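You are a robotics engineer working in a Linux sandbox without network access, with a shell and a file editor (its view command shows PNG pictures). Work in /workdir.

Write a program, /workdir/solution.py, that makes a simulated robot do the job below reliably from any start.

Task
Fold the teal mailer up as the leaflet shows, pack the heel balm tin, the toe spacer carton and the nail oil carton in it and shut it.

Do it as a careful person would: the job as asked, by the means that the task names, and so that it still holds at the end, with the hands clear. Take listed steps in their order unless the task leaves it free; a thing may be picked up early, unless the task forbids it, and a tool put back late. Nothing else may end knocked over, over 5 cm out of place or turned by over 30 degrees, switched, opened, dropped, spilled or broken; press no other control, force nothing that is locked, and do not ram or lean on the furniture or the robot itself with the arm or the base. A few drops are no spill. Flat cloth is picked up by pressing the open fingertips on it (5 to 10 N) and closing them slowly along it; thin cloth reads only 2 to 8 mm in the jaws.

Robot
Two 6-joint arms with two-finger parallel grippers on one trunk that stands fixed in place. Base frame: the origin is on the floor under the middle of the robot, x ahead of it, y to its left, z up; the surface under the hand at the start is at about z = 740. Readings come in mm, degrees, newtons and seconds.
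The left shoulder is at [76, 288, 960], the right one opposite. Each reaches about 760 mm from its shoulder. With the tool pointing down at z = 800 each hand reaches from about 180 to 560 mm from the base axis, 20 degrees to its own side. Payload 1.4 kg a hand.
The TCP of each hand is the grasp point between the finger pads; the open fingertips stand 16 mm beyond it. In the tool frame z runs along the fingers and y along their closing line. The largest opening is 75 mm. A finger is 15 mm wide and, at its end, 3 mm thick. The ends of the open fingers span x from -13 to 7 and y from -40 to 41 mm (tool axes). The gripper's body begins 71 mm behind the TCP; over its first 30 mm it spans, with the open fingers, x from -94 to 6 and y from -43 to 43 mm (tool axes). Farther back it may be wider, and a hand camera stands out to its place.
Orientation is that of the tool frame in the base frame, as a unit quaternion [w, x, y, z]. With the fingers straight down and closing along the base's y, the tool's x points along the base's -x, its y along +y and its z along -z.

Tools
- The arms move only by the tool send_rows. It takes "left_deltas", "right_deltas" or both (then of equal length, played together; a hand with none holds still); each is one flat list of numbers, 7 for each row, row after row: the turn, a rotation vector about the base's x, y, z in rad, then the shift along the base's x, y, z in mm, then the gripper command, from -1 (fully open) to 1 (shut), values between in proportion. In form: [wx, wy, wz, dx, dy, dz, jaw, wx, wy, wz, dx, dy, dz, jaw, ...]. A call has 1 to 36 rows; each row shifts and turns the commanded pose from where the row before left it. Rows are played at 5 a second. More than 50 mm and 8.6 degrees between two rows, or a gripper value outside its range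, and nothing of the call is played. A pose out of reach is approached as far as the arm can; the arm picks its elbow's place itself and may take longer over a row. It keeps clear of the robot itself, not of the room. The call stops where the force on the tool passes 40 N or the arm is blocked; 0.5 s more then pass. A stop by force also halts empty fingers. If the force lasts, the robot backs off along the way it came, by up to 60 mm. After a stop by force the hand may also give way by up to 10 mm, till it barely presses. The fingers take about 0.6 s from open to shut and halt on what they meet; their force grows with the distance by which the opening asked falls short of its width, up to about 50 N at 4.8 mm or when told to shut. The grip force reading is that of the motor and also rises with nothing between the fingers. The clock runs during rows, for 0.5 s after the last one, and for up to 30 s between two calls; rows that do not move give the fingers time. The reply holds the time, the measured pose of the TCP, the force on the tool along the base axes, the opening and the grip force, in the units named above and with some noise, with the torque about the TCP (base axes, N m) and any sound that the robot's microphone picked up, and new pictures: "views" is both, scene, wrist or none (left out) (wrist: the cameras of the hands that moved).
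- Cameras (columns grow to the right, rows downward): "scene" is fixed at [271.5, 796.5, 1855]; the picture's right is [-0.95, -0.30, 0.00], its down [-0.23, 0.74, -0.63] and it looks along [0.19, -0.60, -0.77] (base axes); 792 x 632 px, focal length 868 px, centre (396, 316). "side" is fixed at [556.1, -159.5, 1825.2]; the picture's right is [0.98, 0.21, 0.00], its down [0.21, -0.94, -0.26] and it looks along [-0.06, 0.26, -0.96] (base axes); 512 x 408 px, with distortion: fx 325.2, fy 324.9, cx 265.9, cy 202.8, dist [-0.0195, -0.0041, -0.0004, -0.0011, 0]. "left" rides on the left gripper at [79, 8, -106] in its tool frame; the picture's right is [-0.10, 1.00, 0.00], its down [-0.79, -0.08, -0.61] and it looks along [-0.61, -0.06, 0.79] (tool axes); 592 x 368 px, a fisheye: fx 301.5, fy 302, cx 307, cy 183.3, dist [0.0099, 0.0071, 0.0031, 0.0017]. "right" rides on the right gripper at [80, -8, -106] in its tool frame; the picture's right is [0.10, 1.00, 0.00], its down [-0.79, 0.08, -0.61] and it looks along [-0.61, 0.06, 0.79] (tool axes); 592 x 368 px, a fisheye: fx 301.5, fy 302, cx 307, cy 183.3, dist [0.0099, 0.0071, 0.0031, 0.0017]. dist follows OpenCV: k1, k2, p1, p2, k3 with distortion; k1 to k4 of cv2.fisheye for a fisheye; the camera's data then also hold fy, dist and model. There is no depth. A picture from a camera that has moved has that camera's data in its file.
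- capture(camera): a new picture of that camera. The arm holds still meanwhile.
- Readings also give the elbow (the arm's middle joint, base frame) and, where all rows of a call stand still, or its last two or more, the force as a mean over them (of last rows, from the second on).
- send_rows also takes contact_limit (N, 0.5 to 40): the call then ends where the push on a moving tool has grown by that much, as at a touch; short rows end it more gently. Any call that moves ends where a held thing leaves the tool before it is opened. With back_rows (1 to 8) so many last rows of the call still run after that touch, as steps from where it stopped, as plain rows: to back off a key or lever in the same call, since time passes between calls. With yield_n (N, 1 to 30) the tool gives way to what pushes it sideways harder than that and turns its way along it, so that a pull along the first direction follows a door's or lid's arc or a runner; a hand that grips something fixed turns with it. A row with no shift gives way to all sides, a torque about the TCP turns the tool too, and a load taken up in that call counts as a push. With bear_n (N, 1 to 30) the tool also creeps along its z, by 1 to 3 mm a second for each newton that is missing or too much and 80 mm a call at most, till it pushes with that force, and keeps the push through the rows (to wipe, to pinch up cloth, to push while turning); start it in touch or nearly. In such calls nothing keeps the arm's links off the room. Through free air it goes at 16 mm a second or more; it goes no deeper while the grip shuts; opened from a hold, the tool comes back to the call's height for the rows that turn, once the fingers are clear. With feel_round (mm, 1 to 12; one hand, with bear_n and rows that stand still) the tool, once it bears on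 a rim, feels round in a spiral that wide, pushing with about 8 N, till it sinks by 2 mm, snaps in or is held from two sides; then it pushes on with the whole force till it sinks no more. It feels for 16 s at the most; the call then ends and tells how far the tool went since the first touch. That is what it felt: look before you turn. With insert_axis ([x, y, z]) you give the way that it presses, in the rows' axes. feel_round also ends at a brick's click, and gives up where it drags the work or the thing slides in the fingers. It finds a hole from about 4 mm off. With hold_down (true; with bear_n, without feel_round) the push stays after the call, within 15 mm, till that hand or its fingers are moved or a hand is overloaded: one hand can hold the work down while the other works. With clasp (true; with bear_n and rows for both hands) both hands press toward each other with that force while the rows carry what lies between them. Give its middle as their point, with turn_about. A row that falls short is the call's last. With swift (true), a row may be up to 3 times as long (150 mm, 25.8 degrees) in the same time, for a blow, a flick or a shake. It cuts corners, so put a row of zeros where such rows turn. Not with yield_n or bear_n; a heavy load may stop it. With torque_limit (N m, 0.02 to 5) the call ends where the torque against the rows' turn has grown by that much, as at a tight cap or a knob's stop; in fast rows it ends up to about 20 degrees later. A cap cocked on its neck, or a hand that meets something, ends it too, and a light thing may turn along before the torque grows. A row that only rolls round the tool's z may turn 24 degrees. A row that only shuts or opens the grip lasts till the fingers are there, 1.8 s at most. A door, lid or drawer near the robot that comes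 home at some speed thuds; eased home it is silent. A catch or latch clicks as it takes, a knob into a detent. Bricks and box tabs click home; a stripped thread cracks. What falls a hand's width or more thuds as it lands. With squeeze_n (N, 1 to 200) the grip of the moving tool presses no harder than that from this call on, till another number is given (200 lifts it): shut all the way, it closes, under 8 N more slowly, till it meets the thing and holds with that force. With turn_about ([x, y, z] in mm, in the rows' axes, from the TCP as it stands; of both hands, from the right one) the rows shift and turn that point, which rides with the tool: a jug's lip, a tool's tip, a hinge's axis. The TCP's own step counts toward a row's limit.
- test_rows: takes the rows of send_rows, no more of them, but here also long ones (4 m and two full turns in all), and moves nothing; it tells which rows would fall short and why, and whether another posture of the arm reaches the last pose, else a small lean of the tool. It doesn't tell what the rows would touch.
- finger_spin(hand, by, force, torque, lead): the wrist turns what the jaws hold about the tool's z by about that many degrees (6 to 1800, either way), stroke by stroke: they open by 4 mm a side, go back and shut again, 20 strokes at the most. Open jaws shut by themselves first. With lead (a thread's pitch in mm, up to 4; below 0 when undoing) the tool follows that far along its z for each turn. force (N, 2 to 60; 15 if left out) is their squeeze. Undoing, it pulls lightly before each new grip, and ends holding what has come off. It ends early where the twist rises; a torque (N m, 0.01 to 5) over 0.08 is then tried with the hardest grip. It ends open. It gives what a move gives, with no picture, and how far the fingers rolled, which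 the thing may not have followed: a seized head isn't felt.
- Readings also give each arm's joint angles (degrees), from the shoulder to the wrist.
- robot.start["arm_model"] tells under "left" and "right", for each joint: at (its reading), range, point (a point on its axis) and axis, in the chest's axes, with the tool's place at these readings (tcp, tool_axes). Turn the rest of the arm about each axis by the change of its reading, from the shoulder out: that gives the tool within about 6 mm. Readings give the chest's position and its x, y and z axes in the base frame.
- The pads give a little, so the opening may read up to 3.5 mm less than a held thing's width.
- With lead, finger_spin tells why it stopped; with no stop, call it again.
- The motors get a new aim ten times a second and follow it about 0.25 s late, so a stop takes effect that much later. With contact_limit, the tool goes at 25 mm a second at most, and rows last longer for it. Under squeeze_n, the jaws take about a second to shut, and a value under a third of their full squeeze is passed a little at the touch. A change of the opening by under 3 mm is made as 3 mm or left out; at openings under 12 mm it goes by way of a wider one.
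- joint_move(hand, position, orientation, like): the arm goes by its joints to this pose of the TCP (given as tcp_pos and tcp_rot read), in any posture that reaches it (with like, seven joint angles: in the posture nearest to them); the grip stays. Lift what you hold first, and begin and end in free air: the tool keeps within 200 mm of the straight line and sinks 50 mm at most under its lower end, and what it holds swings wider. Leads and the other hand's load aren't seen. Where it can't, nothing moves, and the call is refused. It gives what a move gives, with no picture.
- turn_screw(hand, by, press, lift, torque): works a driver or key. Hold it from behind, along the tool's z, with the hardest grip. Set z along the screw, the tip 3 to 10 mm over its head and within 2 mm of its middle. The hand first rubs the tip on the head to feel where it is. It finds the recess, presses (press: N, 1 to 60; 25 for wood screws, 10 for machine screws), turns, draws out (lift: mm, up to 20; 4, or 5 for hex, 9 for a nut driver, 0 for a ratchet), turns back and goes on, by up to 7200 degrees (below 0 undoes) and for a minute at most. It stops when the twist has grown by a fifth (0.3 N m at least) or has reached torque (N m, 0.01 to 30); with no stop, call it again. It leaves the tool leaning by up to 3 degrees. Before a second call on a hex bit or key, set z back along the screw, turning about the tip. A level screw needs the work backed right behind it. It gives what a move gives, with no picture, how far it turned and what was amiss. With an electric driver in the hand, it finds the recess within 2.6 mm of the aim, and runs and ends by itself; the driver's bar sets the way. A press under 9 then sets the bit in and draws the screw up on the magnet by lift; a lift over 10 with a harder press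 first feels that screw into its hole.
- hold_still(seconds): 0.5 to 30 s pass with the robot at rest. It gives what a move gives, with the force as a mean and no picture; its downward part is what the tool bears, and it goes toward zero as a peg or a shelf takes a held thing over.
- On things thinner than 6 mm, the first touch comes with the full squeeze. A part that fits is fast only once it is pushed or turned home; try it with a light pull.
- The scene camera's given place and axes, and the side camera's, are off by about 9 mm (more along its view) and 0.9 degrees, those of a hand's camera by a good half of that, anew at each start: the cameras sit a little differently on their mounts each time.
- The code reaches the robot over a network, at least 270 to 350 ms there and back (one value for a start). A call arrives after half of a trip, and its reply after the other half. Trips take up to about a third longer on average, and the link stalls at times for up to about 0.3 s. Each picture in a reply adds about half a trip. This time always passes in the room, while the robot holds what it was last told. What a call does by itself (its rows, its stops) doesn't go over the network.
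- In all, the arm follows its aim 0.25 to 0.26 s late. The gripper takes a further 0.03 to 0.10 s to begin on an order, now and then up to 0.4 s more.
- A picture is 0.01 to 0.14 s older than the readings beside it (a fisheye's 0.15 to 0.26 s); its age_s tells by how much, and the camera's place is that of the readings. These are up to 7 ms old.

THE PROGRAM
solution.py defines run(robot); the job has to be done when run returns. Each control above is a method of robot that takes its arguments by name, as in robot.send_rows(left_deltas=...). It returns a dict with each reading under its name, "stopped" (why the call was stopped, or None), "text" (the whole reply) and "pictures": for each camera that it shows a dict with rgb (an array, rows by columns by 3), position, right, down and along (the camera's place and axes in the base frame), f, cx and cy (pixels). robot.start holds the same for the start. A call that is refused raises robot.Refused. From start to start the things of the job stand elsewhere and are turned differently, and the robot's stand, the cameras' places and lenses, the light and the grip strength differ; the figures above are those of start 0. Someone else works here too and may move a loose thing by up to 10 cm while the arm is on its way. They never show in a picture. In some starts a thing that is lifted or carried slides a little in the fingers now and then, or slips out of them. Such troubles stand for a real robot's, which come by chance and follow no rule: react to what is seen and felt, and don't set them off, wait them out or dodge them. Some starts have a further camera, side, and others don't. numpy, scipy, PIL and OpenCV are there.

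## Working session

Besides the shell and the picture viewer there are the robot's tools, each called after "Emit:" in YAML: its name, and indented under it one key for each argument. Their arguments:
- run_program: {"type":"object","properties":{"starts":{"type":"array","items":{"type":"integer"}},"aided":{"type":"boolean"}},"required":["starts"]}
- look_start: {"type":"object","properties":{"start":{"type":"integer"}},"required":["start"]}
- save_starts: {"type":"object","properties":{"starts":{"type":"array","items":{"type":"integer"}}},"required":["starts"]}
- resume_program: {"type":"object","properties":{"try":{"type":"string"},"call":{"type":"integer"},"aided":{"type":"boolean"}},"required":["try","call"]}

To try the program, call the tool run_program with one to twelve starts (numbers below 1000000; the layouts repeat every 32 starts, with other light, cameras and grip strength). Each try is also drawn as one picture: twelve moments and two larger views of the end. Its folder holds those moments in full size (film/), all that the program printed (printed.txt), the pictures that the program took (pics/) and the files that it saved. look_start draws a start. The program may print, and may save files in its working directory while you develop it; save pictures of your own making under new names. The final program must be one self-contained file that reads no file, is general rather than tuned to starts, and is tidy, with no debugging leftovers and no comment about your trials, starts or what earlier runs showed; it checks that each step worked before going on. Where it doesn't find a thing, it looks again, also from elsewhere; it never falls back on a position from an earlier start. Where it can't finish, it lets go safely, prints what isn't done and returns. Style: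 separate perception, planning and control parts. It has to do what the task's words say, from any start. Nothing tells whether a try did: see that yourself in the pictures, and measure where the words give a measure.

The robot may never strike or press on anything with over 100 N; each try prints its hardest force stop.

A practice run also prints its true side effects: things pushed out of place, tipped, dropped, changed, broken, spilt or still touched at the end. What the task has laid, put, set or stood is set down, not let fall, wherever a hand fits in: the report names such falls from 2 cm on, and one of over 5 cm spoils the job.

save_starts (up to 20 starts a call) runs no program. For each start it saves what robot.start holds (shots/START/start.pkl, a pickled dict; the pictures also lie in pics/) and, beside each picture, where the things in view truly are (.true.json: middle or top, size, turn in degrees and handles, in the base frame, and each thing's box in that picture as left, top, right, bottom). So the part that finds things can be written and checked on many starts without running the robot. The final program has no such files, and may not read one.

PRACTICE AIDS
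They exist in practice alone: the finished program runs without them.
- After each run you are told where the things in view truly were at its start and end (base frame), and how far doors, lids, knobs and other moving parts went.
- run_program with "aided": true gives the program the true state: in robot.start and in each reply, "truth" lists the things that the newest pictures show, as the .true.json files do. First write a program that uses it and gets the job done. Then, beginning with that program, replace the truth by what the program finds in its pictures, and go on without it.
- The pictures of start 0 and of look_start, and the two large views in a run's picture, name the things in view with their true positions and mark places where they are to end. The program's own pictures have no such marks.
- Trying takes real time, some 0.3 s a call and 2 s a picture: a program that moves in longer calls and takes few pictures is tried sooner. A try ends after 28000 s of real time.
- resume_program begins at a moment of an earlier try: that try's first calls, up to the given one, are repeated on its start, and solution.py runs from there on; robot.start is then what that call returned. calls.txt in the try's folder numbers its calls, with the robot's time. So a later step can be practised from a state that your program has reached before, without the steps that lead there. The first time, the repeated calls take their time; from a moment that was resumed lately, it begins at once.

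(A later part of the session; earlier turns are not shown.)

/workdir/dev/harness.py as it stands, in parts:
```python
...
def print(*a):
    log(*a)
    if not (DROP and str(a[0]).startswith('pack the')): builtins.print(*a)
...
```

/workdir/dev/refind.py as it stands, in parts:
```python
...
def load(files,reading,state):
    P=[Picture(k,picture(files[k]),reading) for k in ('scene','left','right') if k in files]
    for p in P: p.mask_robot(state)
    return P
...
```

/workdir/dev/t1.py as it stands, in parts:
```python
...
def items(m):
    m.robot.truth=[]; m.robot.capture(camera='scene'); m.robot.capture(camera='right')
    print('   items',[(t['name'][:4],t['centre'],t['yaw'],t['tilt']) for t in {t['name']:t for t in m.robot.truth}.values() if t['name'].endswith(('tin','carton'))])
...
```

```bash
cd /workdir && cat src/60_control.py
```

```text
# ======================================================================
# Control: the real arms
# ======================================================================

JOINT_FRICTION = vec(.3, .65, .45, .3, .4, .4)           # degrees of lag
FLEX = 0.25                                              # mm per N that the readings don't show
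HARDEST_GRIP = 200.
ROWS_PER_CALL = 36


def row_between(last, command):
    p, R, jaw = command
    return np.r_[np.radians(turn_of(R @ last[1].T)), p - last[0], jaw]


class Hands(Mover):
    """Moves the soft arms along waypoints, making up for friction, load and offsets."""

    def __init__(self, robot, sight):
        super().__init__(Mailer(FOR_SIDE_WALLS.ideal), {}, [])
        self.robot, self.sight, self.reading = robot, sight, robot.start
        self.commanded, self.aim, self.lag, self.trim = {}, {}, {}, {}
        self.clicks, self.touched, self.pictures = 0, False, []
        for hand in SIDE:
            self.start_afresh(hand)

    def first_look(self):
        self.pictures = [Picture(camera, self.reading['pictures'][camera], self.reading) for camera in MOUNT]
        for picture in self.pictures[1:]:
            self.sight.calibrate_mount(picture)
        self.sight.update(self.pictures, self.box, True)
        self.restate()

    def read_pose(self, hand):
        return tool_pose(self.reading, hand)

    def read_joints(self, hand):
        return inverse(hand, *self.read_pose(hand))[0]

    def start_afresh(self, hand):
        """Takes the measured pose for the commanded one."""
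        self.commanded[hand] = self.read_pose(hand)
        self.aim[hand] = self.read_joints(hand)
        self.lag[hand], self.trim[hand] = np.zeros(6), np.zeros(6)
        self.stance[hand] = free_way(hand, self.aim[hand] + self.offsets[hand], self.reading[hand + '_width'])
        self.stance[hand].shut = self.carries(hand)

    def carries(self, hand):
        return hand == 'right' and self.load is not None

    def lose_load(self):
        """An item that has left the fingers is to be looked for under them."""
        if self.load:
            self.load.item.place = self.read_pose('right')[0] * (X + Y)
        self.load = None

    def restate(self):
        """Brings the stances in line with what is now known of the joints' offsets."""
        self.offsets = {hand: joint_offsets(self.sight.mean, hand) for hand in SIDE}
        for hand, way in self.stance.items():
            *_, p, way.R = forward(hand, self.aim[hand] + self.offsets[hand])
            way.at = p + way.R @ way.point

    def command_for(self, hand, q, jaw, push=0.):
        """The pose and grip to command for the arm to get to the true joint angles q."""
        aim = q - self.offsets[hand]
        self.lag[hand] = np.clip(self.lag[hand] + 3. * (aim - self.aim[hand]),
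                                 -JOINT_FRICTION, JOINT_FRICTION)
        self.aim[hand] = aim
        asked = np.clip(aim + self.lag[hand] + self.trim[hand] + push, JOINT_LOW + .3, JOINT_HIGH - .3)
        return *forward(hand, asked)[4:], jaw

    def in_rows(self, commands):
        """Each hand's list of commands, filled in so that one row leads from each to the next."""
        filled, last = {hand: [] for hand in commands}, dict(self.commanded)
        for poses in zip(*commands.values()):
            rows = {hand: row_between(last[hand], pose) for hand, pose in zip(commands, poses)}
            count = 1 + int(max(max(np.linalg.norm(row[:3]) / .146, np.linalg.norm(row[3:6]) / 48.)
                                for row in rows.values()))
            for hand, row in rows.items():
                p, R, *_ = last[hand]
                filled[hand] += [(p + share * row[3:6], rotation(share * np.degrees(row[:3])) @ R, row[6])
                                 for share in np.arange(1., count + 1.) / count]
                last[hand] = filled[hand][-1]
        return filled

    def play(self, commands, options):
        """One call.  Gives how many commands were played, and by how much each hand fell short of the last."""
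        rows = {hand: list(map(row_between, [self.commanded[hand]] + poses, poses[:ROWS_PER_CALL]))
                for hand, poses in commands.items()}
        deltas = {hand + '_deltas': np.ravel(rows[hand]).tolist() for hand in rows}
        try:
            self.reading = self.robot.send_rows(**deltas, views='none', **options)
        except self.robot.Refused as refusal:
            for hand in commands:
                self.start_afresh(hand)
            raise Trouble(f'the robot refuses a move: {refusal}') from refusal
        text, stopped = self.reading['text'], self.reading['stopped']
        self.clicks += text.count('click')
        short = {hand: float(mm) for hand, mm in re.findall(r'(left|right) hand out of reach.*short by ([\d.]+)', text)}
        last_row = re.search(r'row (\d+)', text) if stopped or short else None
        count = int(last_row.group(1)) if last_row else ROWS_PER_CALL
        self.commanded.update({hand: poses[:count][-1][:2] for hand, poses in commands.items()})
        return count, short

    def send(self, commands, **options):
        """Plays commands.  A slight shortfall, or card that slides out of the fingers, is no reason to break off."""
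        stops = 0
        while any(commands.values()):
            commands = self.in_rows(commands)
            count, short = self.play(commands, options)
            stopped = self.reading['stopped']
            stops += bool(stopped)
            commands = {hand: poses[count:] for hand, poses in commands.items()}
            serious = stopped and (self.load or 'left the tool' not in stopped)
            if serious or stops > 6 or max(short.values(), default=0.) > 20.:
                for hand in SIDE if stopped else short:
                    self.start_afresh(hand)
                if stopped and 'left the tool' in stopped:
                    self.lose_load()
                raise Trouble(f"the {' and '.join(commands)} arm was stopped: {stopped or 'out of reach'}")
            if stopped:
                length = max(map(len, commands.values()))
                again = {hand: [(*self.commanded[hand], self.jaw(hand))] for hand in SIDE}
                commands = {hand: again[hand] + commands.get(hand, again[hand] * length) for hand in SIDE}
            for hand in SIDE if stopped else short:
                self.commanded[hand] = self.read_pose(hand)

    def move(self, hand, *ways, still=0, squeeze=None, brace=0.):
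        """With brace, the other hand meets that share of the level push as it comes."""
        commands, forces, self.touched = {hand: []}, [], True
        for way in ways:
            track, _ = self.advance(hand, way)
            postures, _ = inverse(hand, track.p, track.R)
            pushes = wind_up(hand, postures, track.point, track.force)
            commands[hand] += [self.command_for(hand, q, self.jaw(hand, opening), push)
                               for q, push, opening in zip(postures, pushes, track.opening)]
            forces += list(track.force)
        if brace:
            other = OTHER[hand]
            way, q = self.stance[other], self.aim[other] + self.offsets[other]
            pushes = wind_up(other, q[None], way.point[None], way.force - brace * np.array(forces) * (X + Y))
            commands[other] = [self.command_for(other, q, self.jaw(other), push) for push in pushes]
        self.send({h: c + c[-1:] * still for h, c in commands.items()},
                  **({'squeeze_n': squeeze} if squeeze else {}))

    def jaw(self, hand, opening=None):
        way = self.stance[hand]
        opening = way.opening if opening is None else opening
        return 1. if way.shut else float(np.clip(1. - 2. * opening / OPEN, -1., 1.))

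    def travel(self, hand, goal):
        """Goes through free air to a full waypoint."""
        q_to, _ = inverse(hand, goal.tcp(), goal.R)
        route = free_route(self, hand, self.aim[hand] + self.offsets[hand], q_to,
                           max(goal.opening, self.stance[hand].opening), 45. * bool(self.load))
        self.stance[hand] = goal
        commands = []
        for a, b in zip(route, route[1:]):
            fine = a + np.linspace(0., 1., 9)[:, None] * (b - a)
            *_, p, R = forward(hand, fine)
            count = max(8. * np.linalg.norm(np.diff(p, axis=0), axis=1).max() / 42.,
                        8. * max(np.linalg.norm(turn_of(m)) for m in R[1:] @ transposed(R[:-1])) / 7.6)
            for share in np.arange(1., int(count) + 2.) / (int(count) + 1.):
                commands.append(self.command_for(hand, a + share * (b - a), self.jaw(hand)))
        self.send({hand: commands + commands[-1:] * 2})
        if np.abs(self.aim[hand] - self.read_joints(hand)).max() > 1.5:
            self.send({hand: commands[-1:] * 3})
        error = np.clip(self.aim[hand] - self.read_joints(hand), -1.5, 1.5)
        self.trim[hand] += error - np.clip(error, -.3, .3)

    def reach(self, hand, way):
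        self.travel(hand, way.following(free_way(hand, PARK, self.stance[hand].opening), self.box.place))

    def is_at(self, hand, q):
        return np.abs(self.aim[hand] + self.offsets[hand] - q).max() < 6.

    def park(self, hand, q=PARK):
        goal = free_way(hand, q, self.stance[hand].opening)
        goal.shut = self.stance[hand].shut
        if not self.is_at(hand, q):
            self.travel(hand, goal)

    def relax(self):
        for hand in sorted(SIDE, key=lambda h: h in self.grips):
            if self.stance[hand].force.any():
                self.move(hand, Way(force=NO_FORCE), still=1)

    def withdraw(self, hand):
        """Lets go of the mailer and backs away; an item stays in the fingers."""
        if self.is_at(hand, PARK):
            return
        width = self.reading[hand + '_width']
        self.grips.pop(hand, None)
        if hand == 'right' and width < 10.:
            self.lose_load()
        if not self.carries(hand) and (width > .3 or self.stance[hand].shut):
            self.move(hand, Way(opening=np.clip(width + 12., 26., OPEN), shut=False, rows=4))
        back_away(self, **tune(self, back_away, [dict(hand=hand)], trials=40)[0])

    def shortfall(self, hand):
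        """From where the hand's tool point truly is to where it is to be."""
        way = self.stance[hand]
        *_, p, R = forward(hand, self.read_joints(hand) + self.offsets[hand])
        return way.at - (p + R @ way.point - FLEX * way.force)

    def measured(self, hand):
        """Where the tool point has got to, in the mailer's frame."""
        return self.here(hand)[0] - self.shortfall(hand) @ frame_of(self.box.place)[0]

    def width(self, hand, _):
        return self.reading[hand + '_width']

    def push_home(self, hand, direction, most=14.):
        """Pushes harder until the tool point has got as far as it is to go in this direction."""
        turn, _ = frame_of(self.box.place)
        for _ in range(7):
            missing = self.shortfall(hand) @ turn @ direction
            force = self.stance[hand].force @ turn
            if missing < 1. or force @ direction >= most:
                break
            self.move(hand, Way(force=force + direction * min(0.4 * missing + .3, 3.)), still=1)

    def check_down(self, hand, name, tolerance):
        missing = -self.shortfall(hand)[2]
        if missing > tolerance:
            raise Trouble(f'{name} stops {missing:.0f} mm short')

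    def until_clicks(self, count, attempts):
        """Hands out the attempts until so many clicks have been heard since the last time."""
        for attempt in attempts:
            if self.clicks >= count:
                break
            yield attempt
        if self.clicks < count:
            raise Trouble('the tabs do not click home')
        self.clicks = 0

    def check_grip(self, hand, low, high):
        width = self.reading[hand + '_width']
        if not low <= width <= high:
            raise Trouble(f'the {hand} fingers stand {width:.0f} mm apart, not {low:.0f} to {high:.0f}')

    def imagine(self, folds):
        pass

    def photograph(self, *cameras):
        return [Picture(camera, self.robot.capture(camera=camera)['pictures'][camera], self.reading)
                for camera in cameras]

    def observe(self, *hands):
        """Takes new pictures and finds the mailer in them; tells whether they show it."""
        self.pictures = self.photograph('scene', *hands)
        seen = self.sight.update(self.pictures, self.box, self.touched)
        self.touched = not seen
        self.restate()
        return seen

    def look(self, hand):
        """The last look before a hand touches the mailer."""
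        expected = self.box.place
        if not self.observe(hand):
            raise Trouble('the mailer is not seen')
        check_unmoved('mailer', expected, self.box.place, 25., 10.)

    def look_at(self, item):
        """The last look before the right hand takes an item; the mailer's walls hide one that lies in it."""
        if self.box.holds(item):
            within = self.box.relative(item.place)
            self.look('right')
            item.place = self.box.absolute(within)
            return
        pictures, expected = self.photograph('right'), item.place
        self.sight.prepare(pictures)
        self.restate()
        place, agreement = find_thing(pictures, self.sight.mean, item, [expected], 10., 6. * (not item.round))
        if agreement < .2:
            raise Trouble(f'the {item.name} is not where it was')
        item.place = place
        check_unmoved(item.name, expected, place, 18., 16.)


def check_unmoved(name, expected, found, shift, turn):
    if np.linalg.norm((found - expected)[:2]) > shift or abs(wrap(found[2] - expected[2])) > turn:
        raise Trouble(f'the {name} has moved')
```

```bash
cd /workdir && sed -n 30,42p runs/083_start177/calls.txt | cut -c1-600; ls runs/083_start177; grep -n "TEXT" runs/083_start166/trace.txt | cut -c1-200
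```

```text
30 75.8 s capture
31 76.4 s capture
32 88.2 s send_rows
33 88.5 s capture
34 89.2 s capture
35 93.1 s send_rows
36 95.2 s send_rows
37 97.2 s send_rows
38 101.9 s send_rows
39 103.5 s send_rows
40 103.8 s capture
41 104.5 s capture
42 105.1 s capture
calls.txt
film
film.png
finds.pkl
log.pkl
looks.pkl
marks.pkl
pics
printed.txt
solution.py
trace.txt
55:   TEXT 53 ['stopped in row 24 (left hand): the force on the tool passed its limit at 40 N (the readings are from after the stop); the commanded pose is now the measured one']
217:   TEXT 235 ['heard: click, click']
243:   TEXT 265 ['stopped in row 20 (left hand): the held thing left the tool; the commanded pose is now the measured one']
247:   TEXT 269 ['heard: click, click']
289:   TEXT 307 ['heard: thud']
```

```bash
cd /workdir && sed -n 1,100p runs/083_start166/trace.txt | cut -c1-200; python3 - <<'E'
import pickle,numpy as np
np.set_printoptions(precision=1,suppress=True,linewidth=200)
log=pickle.load(open('runs/083_start177/log.pkl','rb'))
print(type(log),len(log))
for e in log[31:40]:
    print({k:(v if k not in('pictures',) else '') for k,v in e.items()} if isinstance(e,dict) else str(e)[:1800])
    print()
E
```

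```text
# find the things @0 t=0 real=13
      ~1 travel l at [-136 45 271] short [-1 -0 0] w 75.0
      ~2 travel r at [-335 -650 271] short [1 1 -1] w 75.0
   [5] look lr 0.97 [470 353 16] err [-1 2 0]  
   [5] spot True heel [426 -146 23] roll 0 bot 8 q 0.45 true [423 -137 756] -63.0 tilt 0
   [5] spot True toe  [494 -101 -58] roll 0 bot 8 q 0.43 true [492 -94 756] -58.0 tilt 0
   [5] spot True nail [558 -60 -53] roll 0 bot 8 q 0.45 true [556 -55 757] -53.0 tilt 0
   board [489 -93 32] q 0.65
ASIDE
   [8] look lr 0.97 [470 353 16] err [-1 2 0]  
# fold up the front wall @8 t=8 real=34
 = pry_up Lik=2@26/32 lean=-17 along=-61 tilt=42 left camera=-1 level=3 
      ~9 travel l at [-65 -61 38] short [0 -1 1] w 75.0
   [11] look l 0.96 [470 353 16] err [-1 2 0]  
      ~12 move l at [-64 -61 38] short [3 -1 3] w 75.0
      ~13 move l at [-64 -61 3] short [8 -4 0] w 74.7
      ~14 move l at [-64 -61 28] short [2 5 -1] w 75.0
      ~15 move l at [-58 -61 3] short [9 -0 0] w 74.7
      ~16 move l at [-58 -61 28] short [-1 -0 -3] w 75.0
      ~17 move l at [-55 -61 3] short [7 -5 -0] w 74.7
      ~18 move l at [-55 -61 28] short [-2 -1 -1] w 75.0
      ~19 move l at [-57 -61 3] short [7 -4 1] w 74.5
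      ~20 move l at [-57 -61 3] short [8 -4 -1] w 65.0
      ~21 move l at [-57 -61 3] short [7 -4 -2] w 64.8
      ~22 move l at [-57 -61 3] short [-2 -4 0] w 43.9
      ~23 move l at [-57 -61 38] short [-2 1 -0] w 75.0
      ~24 move l at [-64 -61 38] short [-1 -1 1] w 75.0
      ~25 move l at [-67 -61 3] short [9 -5 2] w 74.7
      ~26 move l at [-67 -61 28] short [-1 1 -1] w 75.0
      ~27 move l at [-59 -61 3] short [9 -4 2] w 74.8
      ~28 move l at [-59 -61 3] short [7 -3 -1] w 63.4
      ~29 move l at [-59 -61 3] short [7 -3 -2] w 63.1
      ~30 move l at [-59 -61 3] short [-7 -6 17] w 0.0
      ~31 move l at [-59 -61 38] short [-1 3 0] w 75.0
      ~32 travel l at [-135 45 271] short [-1 -0 -1] w 75.0
   [35] look lr 0.97 moved[-8 -12 -4] [463 342 12] err [-2 2 0] fr=5(+1) 
# fold up the front wall @35 t=91 real=153
 = pry_up Lik=1@26/32 lean=-14 along=-62 tilt=42 left camera=-1 level=4 
      ~36 travel l at [-64 -62 38] short [1 -1 2] w 75.0
   [38] look l 0.96 [463 342 12] err [-2 2 0]  
      ~39 move l at [-64 -62 38] short [2 0 4] w 75.0
      ~40 move l at [-64 -62 3] short [5 -4 -1] w 74.5
      ~41 move l at [-64 -62 28] short [-1 3 -2] w 75.0
      ~42 move l at [-60 -62 3] short [6 -2 -1] w 74.5
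      ~43 move l at [-60 -62 3] short [9 -1 -1] w 59.8
      ~44 move l at [-60 -62 3] short [9 -2 -2] w 59.5
      ~45 move l at [-60 -62 3] short [8 -2 -2] w 59.4
      ~46 move l at [-60 -62 38] short [-2 2 -1] w 75.0
      ~47 move l at [-64 -62 38] short [-2 -0 -0] w 75.0
      ~48 move l at [-63 -62 3] short [7 -6 1] w 74.5
      ~49 move l at [-63 -62 28] short [-0 1 -0] w 75.0
      ~50 move l at [-56 -62 3] short [6 -5 -0] w 74.5
      ~51 move l at [-56 -62 3] short [10 -5 -1] w 66.1
      ~52 move l at [-56 -62 3] short [10 -5 -2] w 65.8
   TEXT 53 ['stopped in row 24 (left hand): the force on the tool passed its limit at 40 N (the readings are from after the stop); the commanded pose is now the measured one']
      ~53 move l at [-87 -70 27] short [0 0 0] w 53.9
fold up the front wall: the left arm was stopped: stopped in row 24 (left hand): the force on the tool passed its limit at 40 N (the readings are from after the stop); the commanded pose is now the me
      ~54 move l at [-87 -70 27] short [-1 -0 -1] w 66.1
      ~55 move l at [-84 -68 30] short [-4 -1 3] w 66.0
      ~57 travel l at [-128 44 271] short [-1 -5 5] w 66.5
   [60] look lr 0.97 moved[9 -3 -0] [472 339 12] err [-2 2 0] fr=17(+1) 
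# fold up the front wall @60 t=159 real=245
 = carry Rik=10@0/28 lean=10 along=0 tilt=13 left camera=1 [415 160 89]
      ~62 travel l at [-138 0 35] short [3 1 7] w 63.4
   [64] look l 0.97 [472 339 12] err [-2 3 0]  
      ~65 move l at [-119 0 1] short [-48 7 -26] w 2.7
      ~66 move l at [-73 0 44] short [-2 4 3] w 2.5
      ~67 move l at [-64 -0 45] short [-1 3 3] w 2.5
      ~68 move l at [-64 0 45] short [-8 -5 3] w 2.5
      ~69 move l at [-71 0 44] short [-3 -5 3] w 2.5
      ~70 move l at [-70 0 85] short [3 -3 -1] w 58.3
      ~72 travel l at [200 92 271] short [-2 -1 2] w 58.3
   [75] look lr 0.97 moved[-2 25 -0] [414 182 89] err [-1 3 -0]  
# fold up the front wall @75 t=190 real=313
 = set_front_wall Rik=11@0/25 lean=4 along=45 tilt=20 left camera=1 angle=150 
      ~77 travel l at [-127 45 58] short [6 -4 -0] w 46.4
   [79] look l 0.97 [414 182 89] err [-2 4 0] fr=44(-1) 
      ~80 move l at [-97 45 13] short [-11 -1 -6] w 2.2
      ~81 move l at [-73 45 29] short [-3 -1 4] w 2.1
      ~82 move l at [-36 45 16] short [-2 7 -4] w 2.9
      ~83 move l at [-67 45 30] short [-2 -1 4] w 2.1
      ~84 move l at [-66 45 85] short [-2 -1 2] w 23.6
      ~85 travel l at [174 89 271] short [-2 -4 -2] w 23.6
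   [88] look lr 0.96 [413 184 88] err [-2 4 0] fr=77(+0) LFE=-6(+5) 
# fold up the back wall @88 t=220 real=371
 = pin_for_lid Rbox=7@2/7 u=-20 v=28 lean_u=-40 lean_v=13 camera=83 
      ~89 travel r at [-20 28 38] short [0 1 -1] w 0.0
   [91] look r 0.95 [413 184 88] err [-1 4 0] RFE=-6(+3) 
      ~92 move r at [-20 28 3] short [5 -5 2] w 0.0
      ~93 move r at [-20 28 3] short [6 -5 3] w 0.0
 = lift_lid Lbox=12@13/21 lean=0 azimuth=185 gently=6 
      ~95 travel l at [244 111 30] short [-4 9 3] w 44.5
   [97] look l 0.94 [413 184 88] err [-1 5 0] fr=49(-1) 
      ~98 move l at [230 110 1] short [-2 2 1] w 45.1
      ~99 move l at [224 110 55] short [0 2 1] w 44.5
      ~100 move l at [238 111 95] short [-1 6 -2] w 44.5
      ~101 travel l at [170 90 271] short [1 -1 -3] w 44.5
   [104] look lr 0.95 [413 185 88] err [-1 4 -0] ba=3(-0) 
# fold up the back wall @104 t=256 real=425
 = lift_lid Lbox=6@3/21 lean=-1 azimuth=185 gently=6 
<class 'list'> 211
(32, 'send_rows', {'left_deltas': [0.06116402443050186, -0.02190443592426368, -0.12064556753056517, 3.3820121262349403, -2.0329026447278125, -22.308701671169615, -0.7028938663116446, 0.048568573313998144, -0.032386011377010956, -0.11134469882680494, 4.672377431326481, -2.54585282227265, -17.275730075799288, -0.7028938663116446, 0.04749208050267884, -0.032105463423579166, -0.1118675688325585, 4.325924739331128, -3.104908895006247, -16.874789919877458, -0.7028938663116446, 0.04651567073957543, -0.031768284591346875, -0.11232698256313062, 3.912535102133745, -3.6565771973719166, -16.41952172367951, -0.7028938663116446, 0.045641377415352576, -0.03138391142956361, -0.1127222619221245, 3.431843992991844, -4.192710738741653, -15.914150859759502, -0.7028938663116446, 0.04487048061843316, -0.030961772870666003, -0.11305281177408145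, 2.8845743766913188, -4.704812610593535, -15.363005310018139, -0.7028938663116446, 0.04420351837809191, -0.0305112335651645, -0.11331812077384475, 2.272601759181157, -5.184188236763248, -14.770465900948011, -0.7028938663116446, 0.04364030204237793, -0.030041538756898137, -0.11351776207786306, 1.5989966016351218, -5.62210881514153, -14.14091800521794, -0.7028938663116446, 0.04317993562969456, -0.029561760994646732, -0.11365139393633969, 0.868042505534504, -6.009982498560362, -13.478705295768009, -0.7028938663116446, 0.0428208389720747, -0.02908074896107429, -0.11371876016550282, 0.08522911103295883, -6.339529650062559, -12.788086100543524, -0.7028938663116446, 0.042560774448502786, -0.028607078683332014, -0.11371969049923333, -0.742780788639493, -6.602958378497647, -12.073192861016196, -0.7028938663116446, 0.04239687708856939, -0.02814900737183471, -0.11365410081957465, -1.6082098415253085, -6.79313651684663, -11.337995146507069, -0.7028938663116446, 0.

(33, 'capture', {'camera': 'scene'}, {'stopped': None, 'text': 'taken', 'taken': '', 'truth': [{'name': 'teal mailer', 'centre': [458.0, 254.0, 742.0], 'size': [206.0, 123.0, 3.0], 'yaw': -126.0, 'tilt': 0, 'foot_top_z': [740.0, 743.0]}, {'name': 'heel balm tin', 'centre': [540.0, -80.0, 756.0], 'size': [50.0, 50.0, 17.0], 'yaw': 113.0, 'tilt': 0, 'foot_top_z': [748.0, 765.0]}, {'name': 'teal mailer inside', 'top': [461.0, 252.0, 743.0], 'size': [162.0, 96.0], 'yaw': -126.0}, {'name': 'toe spacer carton', 'centre': [468.0, -118.0, 756.0], 'size': [76.0, 42.0, 17.0], 'yaw': 118.0, 'tilt': 0, 'foot_top_z': [748.0, 765.0]}, {'name': 'nail oil carton', 'centre': [402.0, -153.0, 757.0], 'size': [84.0, 30.0, 18.0], 'yaw': 123.0, 'tilt': 0, 'foot_top_z': [748.0, 766.0]}, {'name': 'teal mailer front wall', 'centre': [385.0, 307.0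, 754.0], 'moves': 'turns', 'axis': [0.59, 0.81, 0.0], 'pivot': [408.0, 291.0, 741.0], 'now': 24.1, 'shut_open': [90.0, 0.0]}, {'name': 'teal mailer right front ear', 'centre': [311.0, 203.0, 754.0], 'handles': [[301.0, 184.0, 752.0]], 'moves': 'turns', 'axis': [-0.74, 0.54, 0.41], 'pivot': [325.0, 227.0, 755.0], 'now': 0.0, 'shut_open': [90.0, 0.0]}, {'name': 'teal mailer right outer wall', 'centre': [379.0, 145.0, 742.0], 'moves': 'turns', 'axis': [-0.81, 0.59, 0.0], 'pivot': [397.0, 171.0, 742.0], 'now': 0.0, 'shut_open': [90.0, 0.0]}, {'name': 'teal mailer right wall top', 'centre': [358.0, 117.0, 742.0], 'moves': 'turns', 'axis': [-0.81, 0.59, 0.0], 'pivot': [360.0, 120.0, 742.0], 'now': -0.0, 'shut_open': [90.0, 0.0]}, {'name': 'teal mailer left front ear', 'centre': [460.0, 410.0, 754.0], 'handles': [[476.0, 426.0, 752.0]], 'moves': 'turns', 'axis': [0.74, -0.54, -0.41], 'pivot': [443.0, 389.0, 755.0], 'now': 0.0, 'shut_open': [90.0, 0.0]}, {'nam

(34, 'capture', {'camera': 'left'}, {'stopped': None, 'text': 'taken', 'taken': '', 'truth': [{'name': 'teal mailer', 'centre': [458.0, 254.0, 742.0], 'size': [206.0, 123.0, 3.0], 'yaw': -126.0, 'tilt': 0, 'foot_top_z': [740.0, 743.0]}, {'name': 'heel balm tin', 'centre': [540.0, -80.0, 756.0], 'size': [50.0, 50.0, 17.0], 'yaw': 113.0, 'tilt': 0, 'foot_top_z': [748.0, 765.0]}, {'name': 'teal mailer inside', 'top': [461.0, 252.0, 743.0], 'size': [162.0, 96.0], 'yaw': -126.0}, {'name': 'toe spacer carton', 'centre': [468.0, -118.0, 756.0], 'size': [76.0, 42.0, 17.0], 'yaw': 118.0, 'tilt': 0, 'foot_top_z': [748.0, 765.0]}, {'name': 'nail oil carton', 'centre': [402.0, -153.0, 757.0], 'size': [84.0, 30.0, 18.0], 'yaw': 123.0, 'tilt': 0, 'foot_top_z': [748.0, 766.0]}, {'name': 'teal mailer front wall', 'centre': [385.0, 307.0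, 754.0], 'moves': 'turns', 'axis': [0.59, 0.81, 0.0], 'pivot': [408.0, 291.0, 741.0], 'now': 24.1, 'shut_open': [90.0, 0.0]}, {'name': 'teal mailer right front ear', 'centre': [311.0, 203.0, 754.0], 'handles': [[301.0, 184.0, 752.0]], 'moves': 'turns', 'axis': [-0.74, 0.54, 0.41], 'pivot': [325.0, 227.0, 755.0], 'now': 0.0, 'shut_open': [90.0, 0.0]}, {'name': 'teal mailer right outer wall', 'centre': [379.0, 145.0, 742.0], 'moves': 'turns', 'axis': [-0.81, 0.59, 0.0], 'pivot': [397.0, 171.0, 742.0], 'now': 0.0, 'shut_open': [90.0, 0.0]}, {'name': 'teal mailer right wall top', 'centre': [358.0, 117.0, 742.0], 'moves': 'turns', 'axis': [-0.81, 0.59, 0.0], 'pivot': [360.0, 120.0, 742.0], 'now': -0.0, 'shut_open': [90.0, 0.0]}, {'name': 'teal mailer left front ear', 'centre': [460.0, 410.0, 754.0], 'handles': [[476.0, 426.0, 752.0]], 'moves': 'turns', 'axis': [0.74, -0.54, -0.41], 'pivot': [443.0, 389.0, 755.0], 'now': 0.0, 'shut_open': [90.0, 0.0]}, {'name

(35, 'send_rows', {'left_deltas': [-0.005180669574911003, 0.03574801068822837, -0.00721708737168719, -4.740766132492638, -1.5308659271720444, -11.451494159380559, -0.7031460427058083, 0.00023593506542963266, 0.0008395183905294227, 0.010896430276336598, 1.2525422795603163, -0.47904611750271897, -9.13030700772606, -0.7031460427058083, 0.001781415586233881, -7.784305072841523e-06, 0.003895298270202159, 1.5078947184425715, -0.659460951640483, -9.050784860514113, -0.7031460427058083, 0.0024801365080113855, -0.0003958261865349441, 0.0006182783992521643, 1.6283775464490304, -0.7463365512715541, -9.013616194816223, -0.7031460427058083, 0.0022378485506464913, -0.0011760968773414167, 0.0006088105153062505, 1.9801122872369774, -0.8421570267123002, -8.863722634320084, -0.7031460427058083, -0.0004543906185392886, -0.004096068607056886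, 0.00014044440594294222, 7.432736025513236, -3.2985675358648336, 2.0353872696041435, -0.7031460427058083, 6.944340819605053e-05, 0.00034017229761602294, -5.521767088977192e-06, 3.188735720494435, -2.3294389759943783, -0.055552280175106716, -0.7031460427058083, 6.910278890357193e-05, 0.0003288130016334493, -4.8572468374166905e-06, 3.190263711215323, -2.3282693219242674, -0.054554658677943735, -0.7031460427058083, -0.003163108253205551, -0.01031505906585927, -0.004058643344269949, -3.8602123243382493, 4.595862499202951, 0.9332708464301049, -0.49870159826136384, -0.005835512520639767, -0.006767951998368274, -0.0010980858067098686, -1.68260501070921, 1.069136259210154, 1.0375073263426202, -0.2942571538169192, -0.004079862911303319, 0.0005973571159983853, -0.0011471405944866767, -3.132679486947552, 1.4166553871315841, -1.0001050117510886, -0.08981270937247499, -0.002897385493312271, 0.01774065650469766, 8.623724063808434e-05, -4.636023808169341, -0.01663012

(36, 'send_rows', {'left_deltas': [0.0, 0.0, 0.0, -4.547473508864641e-13, 8.526512829121202e-14, -3.410605131648481e-13, 0.7826666666666666, 0.0, 0.0, 0.0, 0.0, 0.0, 0.0, 0.6239999999999999, 0.0, 0.0, 0.0, 0.0, 0.0, 0.0, 0.46533333333333327, 0.0, 0.0, 0.0, 0.0, 0.0, 0.0, 0.30666666666666664], 'views': 'none'}, {'stopped': None, 'text': "time_s: 95.2\nleft_tcp_pos: [352.8, 259.0, 770.3]\nleft_tcp_rot: [0.116, 0.872, 0.466, 0.095]\nleft_force: [-1.1, -0.7, 2.2]\nleft_mean force: [-0.42, -0.86, 2.99]\nleft_moment: [0.02, -0.07, 0.01]\nleft_width: 26.2\nleft_grasp_force: 0.2\nleft_joint angles: [14.7, 13.9, 0.0, 150.1, -1.3, 87.7, -108.6]\nleft_elbow: [141.0, 278.9, 1215.9]\nright_tcp_pos: [320.5, -378.0, 1026.9]\nright_tcp_rot: [0.117, -0.054, 0.981, 0.147]\nright_force: [0.2, -0.6, -0.1]\nright_mean force: [0.03, -0.12, -0.48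]\nright_moment: [0.02, 0.04, 0.01]\nright_width: 75.0\nright_grasp_force: 0.0\nright_joint angles: [-25.0, 4.6, 0.0, 89.4, 81.9, 68.8, -30.5]\nright_elbow: [96.9, -316.9, 1222.9]\nleft joints allow a turn about the tool's z of: [0.0, -240.0]\nchest position: [0.1, -0.0, 960.0]\nchest axes: [[1.0, 0.0, 0.0], [0.0, 1.0, 0.0], [0.0, 0.0, 1.0]]\nstops so far: 1, the hardest at 40 N", 'time_s': 95.2, 'left_tcp_pos': [352.8, 259.0, 770.3], 'left_tcp_rot': [0.116, 0.872, 0.466, 0.095], 'left_force': [-1.1, -0.7, 2.2], 'left_mean force': [-0.42, -0.86, 2.99], 'left_moment': [0.02, -0.07, 0.01], 'left_width': 26.2, 'left_grasp_force': 0.2, 'left_joint angles': [14.7, 13.9, 0.0, 150.1, -1.3, 87.7, -108.6], 'left_elbow': [141.0, 278.9, 1215.9], 'right_tcp_pos': [320.5, -378.0, 1026.9], 'right_tcp_rot': [0.117, -0.054, 0.981, 0.147], 'right_force': [0.2, -0.6, -0.1], 'right_mean force': [0.03, -0.12, -0.48], 'right_moment': [0.02, 0.04, 0.01], 'right_width': 75.

(37, 'send_rows', {'left_deltas': [-0.0003214077477326948, -0.0009627037793682045, -2.329097402640982e-06, -5.237646121501314, 0.3877670609339816, 14.834511666087678, 0.30666666666666664, -0.0019385714458758677, -0.00691147710219475, 0.000868657162221247, -1.05122404377056, -0.4511274561464802, 15.174543247237466, 0.30666666666666664, -0.000860447344699299, -0.005279062703317533, 0.0016878276902996393, -1.8159810864685824, 0.4574613150259097, 14.874579296092861, 0.30666666666666664, 0.0010821349843606555, -0.00022966375467761048, 0.0004993463315450924, -3.9253943132063114, 1.014314831412861, 13.410587908920093, 0.30666666666666664, 0.0011183941280942084, -0.00024003046569934157, 0.0005164066784067066, -3.934502463469414, 1.0244724150955733, 13.400799675986605, 0.30666666666666664], 'views': 'none'}, {'stopped': None, 'text':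 "time_s: 97.2\nleft_tcp_pos: [326.0, 266.2, 833.8]\nleft_tcp_rot: [0.109, 0.872, 0.47, 0.087]\nleft_force: [0.0, -1.3, -1.5]\nleft_moment: [-0.03, -0.05, 0.0]\nleft_width: 26.2\nleft_grasp_force: 0.0\nleft_joint angles: [14.7, -6.2, 0.0, 149.3, 21.1, 87.6, -108.3]\nleft_elbow: [52.1, 301.9, 1222.0]\nright_tcp_pos: [320.5, -378.0, 1026.9]\nright_tcp_rot: [0.117, -0.054, 0.981, 0.147]\nright_force: [-0.4, -0.3, -0.3]\nright_moment: [0.01, -0.02, 0.02]\nright_width: 75.0\nright_grasp_force: 0.1\nright_joint angles: [-25.0, 4.6, 0.0, 89.4, 81.9, 68.8, -30.5]\nright_elbow: [96.9, -316.9, 1222.9]\nleft joints allow a turn about the tool's z of: [0.0, -240.0]\nchest position: [0.1, -0.0, 960.0]\nchest axes: [[1.0, 0.0, 0.0], [0.0, 1.0, 0.0], [0.0, 0.0, 1.0]]\nstops so far: 1, the hardest at 40 N", 'time_s': 97.2, 'left_tcp_pos': [326.0, 266.2, 833.8], 'left_tcp_rot': [0.109, 0.872, 0.47, 0.087], 'left_force': [0.0, -1.3, -1.5], 'left_moment': [-0.03, -0.05

(38, 'send_rows', {'left_deltas': [-0.055514383185727094, 0.06156604033798082, 0.11227052686908674, 1.3831547122932761, 9.848727029290188, -0.9970561544183738, 0.30666666666666664, -0.048291921910133796, 0.03664512712139431, 0.10832159521842591, 2.7687287572349533, 8.276761570122233, 6.375152824000452, 0.30666666666666664, -0.0480471504122143, 0.03660573857757381, 0.10916201389841448, 1.8787451200720966, 8.23113943168022, 6.96450102280528, 0.30666666666666664, -0.04785419944113256, 0.03663540774883585, 0.10991637680650335, 1.0201165490242374, 8.098312528888982, 7.568829470644459, 0.30666666666666664, -0.0477219894061579, 0.03672959220834868, 0.11058364266815177, 0.20377154820238275, 7.885434581976028, 8.185620390769145, 0.30666666666666664, -0.04765911634680976, 0.036882818980295634, 0.11116296163878574, -0.5605264966093273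, 7.600920347195768, 8.811902270935093, 0.30666666666666664, -0.0476737621125677, 0.03708870660508704, 0.11165367683865479, -1.2643514080027671, 7.254260320413039, 9.444270305937607, 0.30666666666666664, -0.04777360604670557, 0.03733999555731672, 0.11205532546375671, -1.9007578654027952, 6.855812036439886, 10.078914152210245, 0.30666666666666664, -0.04796573893589755, 0.03762858690973128, 0.1123676394704258, -2.4643931004140995, 6.416572373499321, 10.711652732578841, 0.30666666666666664, -0.048256579979097866, 0.03794558906777145, 0.11259054583214012, -2.9515738168801136, 5.947935807183967, 11.337975715144353, 0.30666666666666664, -0.048651797514911305, 0.03828137233131417, 0.11272416636814753, -3.36032628780697, 5.461443983790161, 11.953091180520573, 0.30666666666666664, -0.04915623422624147, 0.038625630973435424, 0.11276881714439348, -3.6903884229354276, 4.968532285375545, 12.551978888120402, 0.30666666666666664, -0.04977383751458868, 0.038967452461

(39, 'send_rows', {'left_deltas': [0.0, 0.0, 0.0, 0.0, 0.0, 0.0, 0.30666666666666664, 0.0, 0.0, 0.0, 0.0, 0.0, 0.0, 0.30666666666666664, 0.0, 0.0, 0.0, 0.0, 0.0, 0.0, 0.30666666666666664], 'views': 'none'}, {'stopped': None, 'text': "time_s: 103.5\nleft_tcp_pos: [297.3, 367.5, 1008.0]\nleft_tcp_rot: [0.15, 0.031, 0.951, -0.27]\nleft_force: [-0.5, -1.5, -2.3]\nleft_mean force: [-1.0, -1.72, -1.52]\nleft_moment: [0.01, -0.01, 0.0]\nleft_width: 26.2\nleft_grasp_force: 0.2\nleft_joint angles: [-33.5, 3.3, 0.0, 99.1, 82.3, 54.3, -38.8]\nleft_elbow: [89.0, 319.0, 1223.9]\nright_tcp_pos: [320.5, -378.0, 1026.9]\nright_tcp_rot: [0.117, -0.054, 0.981, 0.147]\nright_force: [-0.4, 0.7, -0.6]\nright_mean force: [0.11, 0.17, 0.07]\nright_moment: [0.02, 0.0, 0.01]\nright_width: 75.0\nright_grasp_force: 0.0\nright_joint angles: [-25.0, 4.6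, 0.0, 89.4, 81.9, 68.8, -30.5]\nright_elbow: [96.9, -316.9, 1222.9]\nleft joints allow a turn about the tool's z of: [80.0, -170.0]\nchest position: [0.1, -0.0, 960.0]\nchest axes: [[1.0, 0.0, 0.0], [0.0, 1.0, 0.0], [0.0, 0.0, 1.0]]\nstops so far: 1, the hardest at 40 N", 'time_s': 103.5, 'left_tcp_pos': [297.3, 367.5, 1008.0], 'left_tcp_rot': [0.15, 0.031, 0.951, -0.27], 'left_force': [-0.5, -1.5, -2.3], 'left_mean force': [-1.0, -1.72, -1.52], 'left_moment': [0.01, -0.01, 0.0], 'left_width': 26.2, 'left_grasp_force': 0.2, 'left_joint angles': [-33.5, 3.3, 0.0, 99.1, 82.3, 54.3, -38.8], 'left_elbow': [89.0, 319.0, 1223.9], 'right_tcp_pos': [320.5, -378.0, 1026.9], 'right_tcp_rot': [0.117, -0.054, 0.981, 0.147], 'right_force': [-0.4, 0.7, -0.6], 'right_mean force': [0.11, 0.17, 0.07], 'right_moment': [0.02, 0.0, 0.01], 'right_width': 75.0, 'right_grasp_force': 0.0, 'right_joint angles': [-25.0, 4.6, 0.0, 89.4, 81.9, 68.8, -30.5], 'right_elbow': [96.

(40, 'capture', {'camera': 'scene'}, {'stopped': None, 'text': 'taken', 'taken': '', 'truth': [{'name': 'teal mailer', 'centre': [473.0, 242.0, 742.0], 'size': [206.0, 123.0, 3.0], 'yaw': -128.0, 'tilt': 0, 'foot_top_z': [740.0, 743.0]}, {'name': 'heel balm tin', 'centre': [540.0, -80.0, 756.0], 'size': [50.0, 50.0, 17.0], 'yaw': 113.0, 'tilt': 0, 'foot_top_z': [748.0, 765.0]}, {'name': 'teal mailer inside', 'top': [476.0, 240.0, 743.0], 'size': [162.0, 96.0], 'yaw': -128.0}, {'name': 'toe spacer carton', 'centre': [468.0, -118.0, 756.0], 'size': [76.0, 42.0, 17.0], 'yaw': 118.0, 'tilt': 0, 'foot_top_z': [748.0, 765.0]}, {'name': 'nail oil carton', 'centre': [402.0, -153.0, 757.0], 'size': [84.0, 30.0, 18.0], 'yaw': 123.0, 'tilt': 0, 'foot_top_z': [748.0, 766.0]}, {'name': 'teal mailer front wall', 'centre': [403.0, 296.0,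 757.0], 'moves': 'turns', 'axis': [0.62, 0.79, 0.0], 'pivot': [425.0, 280.0, 741.0], 'now': 30.7, 'shut_open': [90.0, 0.0]}, {'name': 'teal mailer right front ear', 'centre': [326.0, 195.0, 757.0], 'handles': [[315.0, 176.0, 755.0]], 'moves': 'turns', 'axis': [-0.68, 0.53, 0.51], 'pivot': [341.0, 218.0, 758.0], 'now': 0.0, 'shut_open': [90.0, 0.0]}, {'name': 'teal mailer left front ear', 'centre': [483.0, 396.0, 757.0], 'handles': [[499.0, 411.0, 755.0]], 'moves': 'turns', 'axis': [0.68, -0.53, -0.51], 'pivot': [464.0, 376.0, 758.0], 'now': 0.0, 'shut_open': [90.0, 0.0]}, {'name': 'teal mailer right outer wall', 'centre': [390.0, 136.0, 742.0], 'moves': 'turns', 'axis': [-0.79, 0.62, 0.0], 'pivot': [409.0, 161.0, 742.0], 'now': 0.1, 'shut_open': [90.0, 0.0]}, {'name': 'teal mailer left outer wall', 'centre': [556.0, 348.0, 742.0], 'moves': 'turns', 'axis': [0.79, -0.62, 0.0], 'pivot': [537.0, 323.0, 742.0], 'now': 0.0, 'shut_open': [90.0, 0.0]}, {'nam
```

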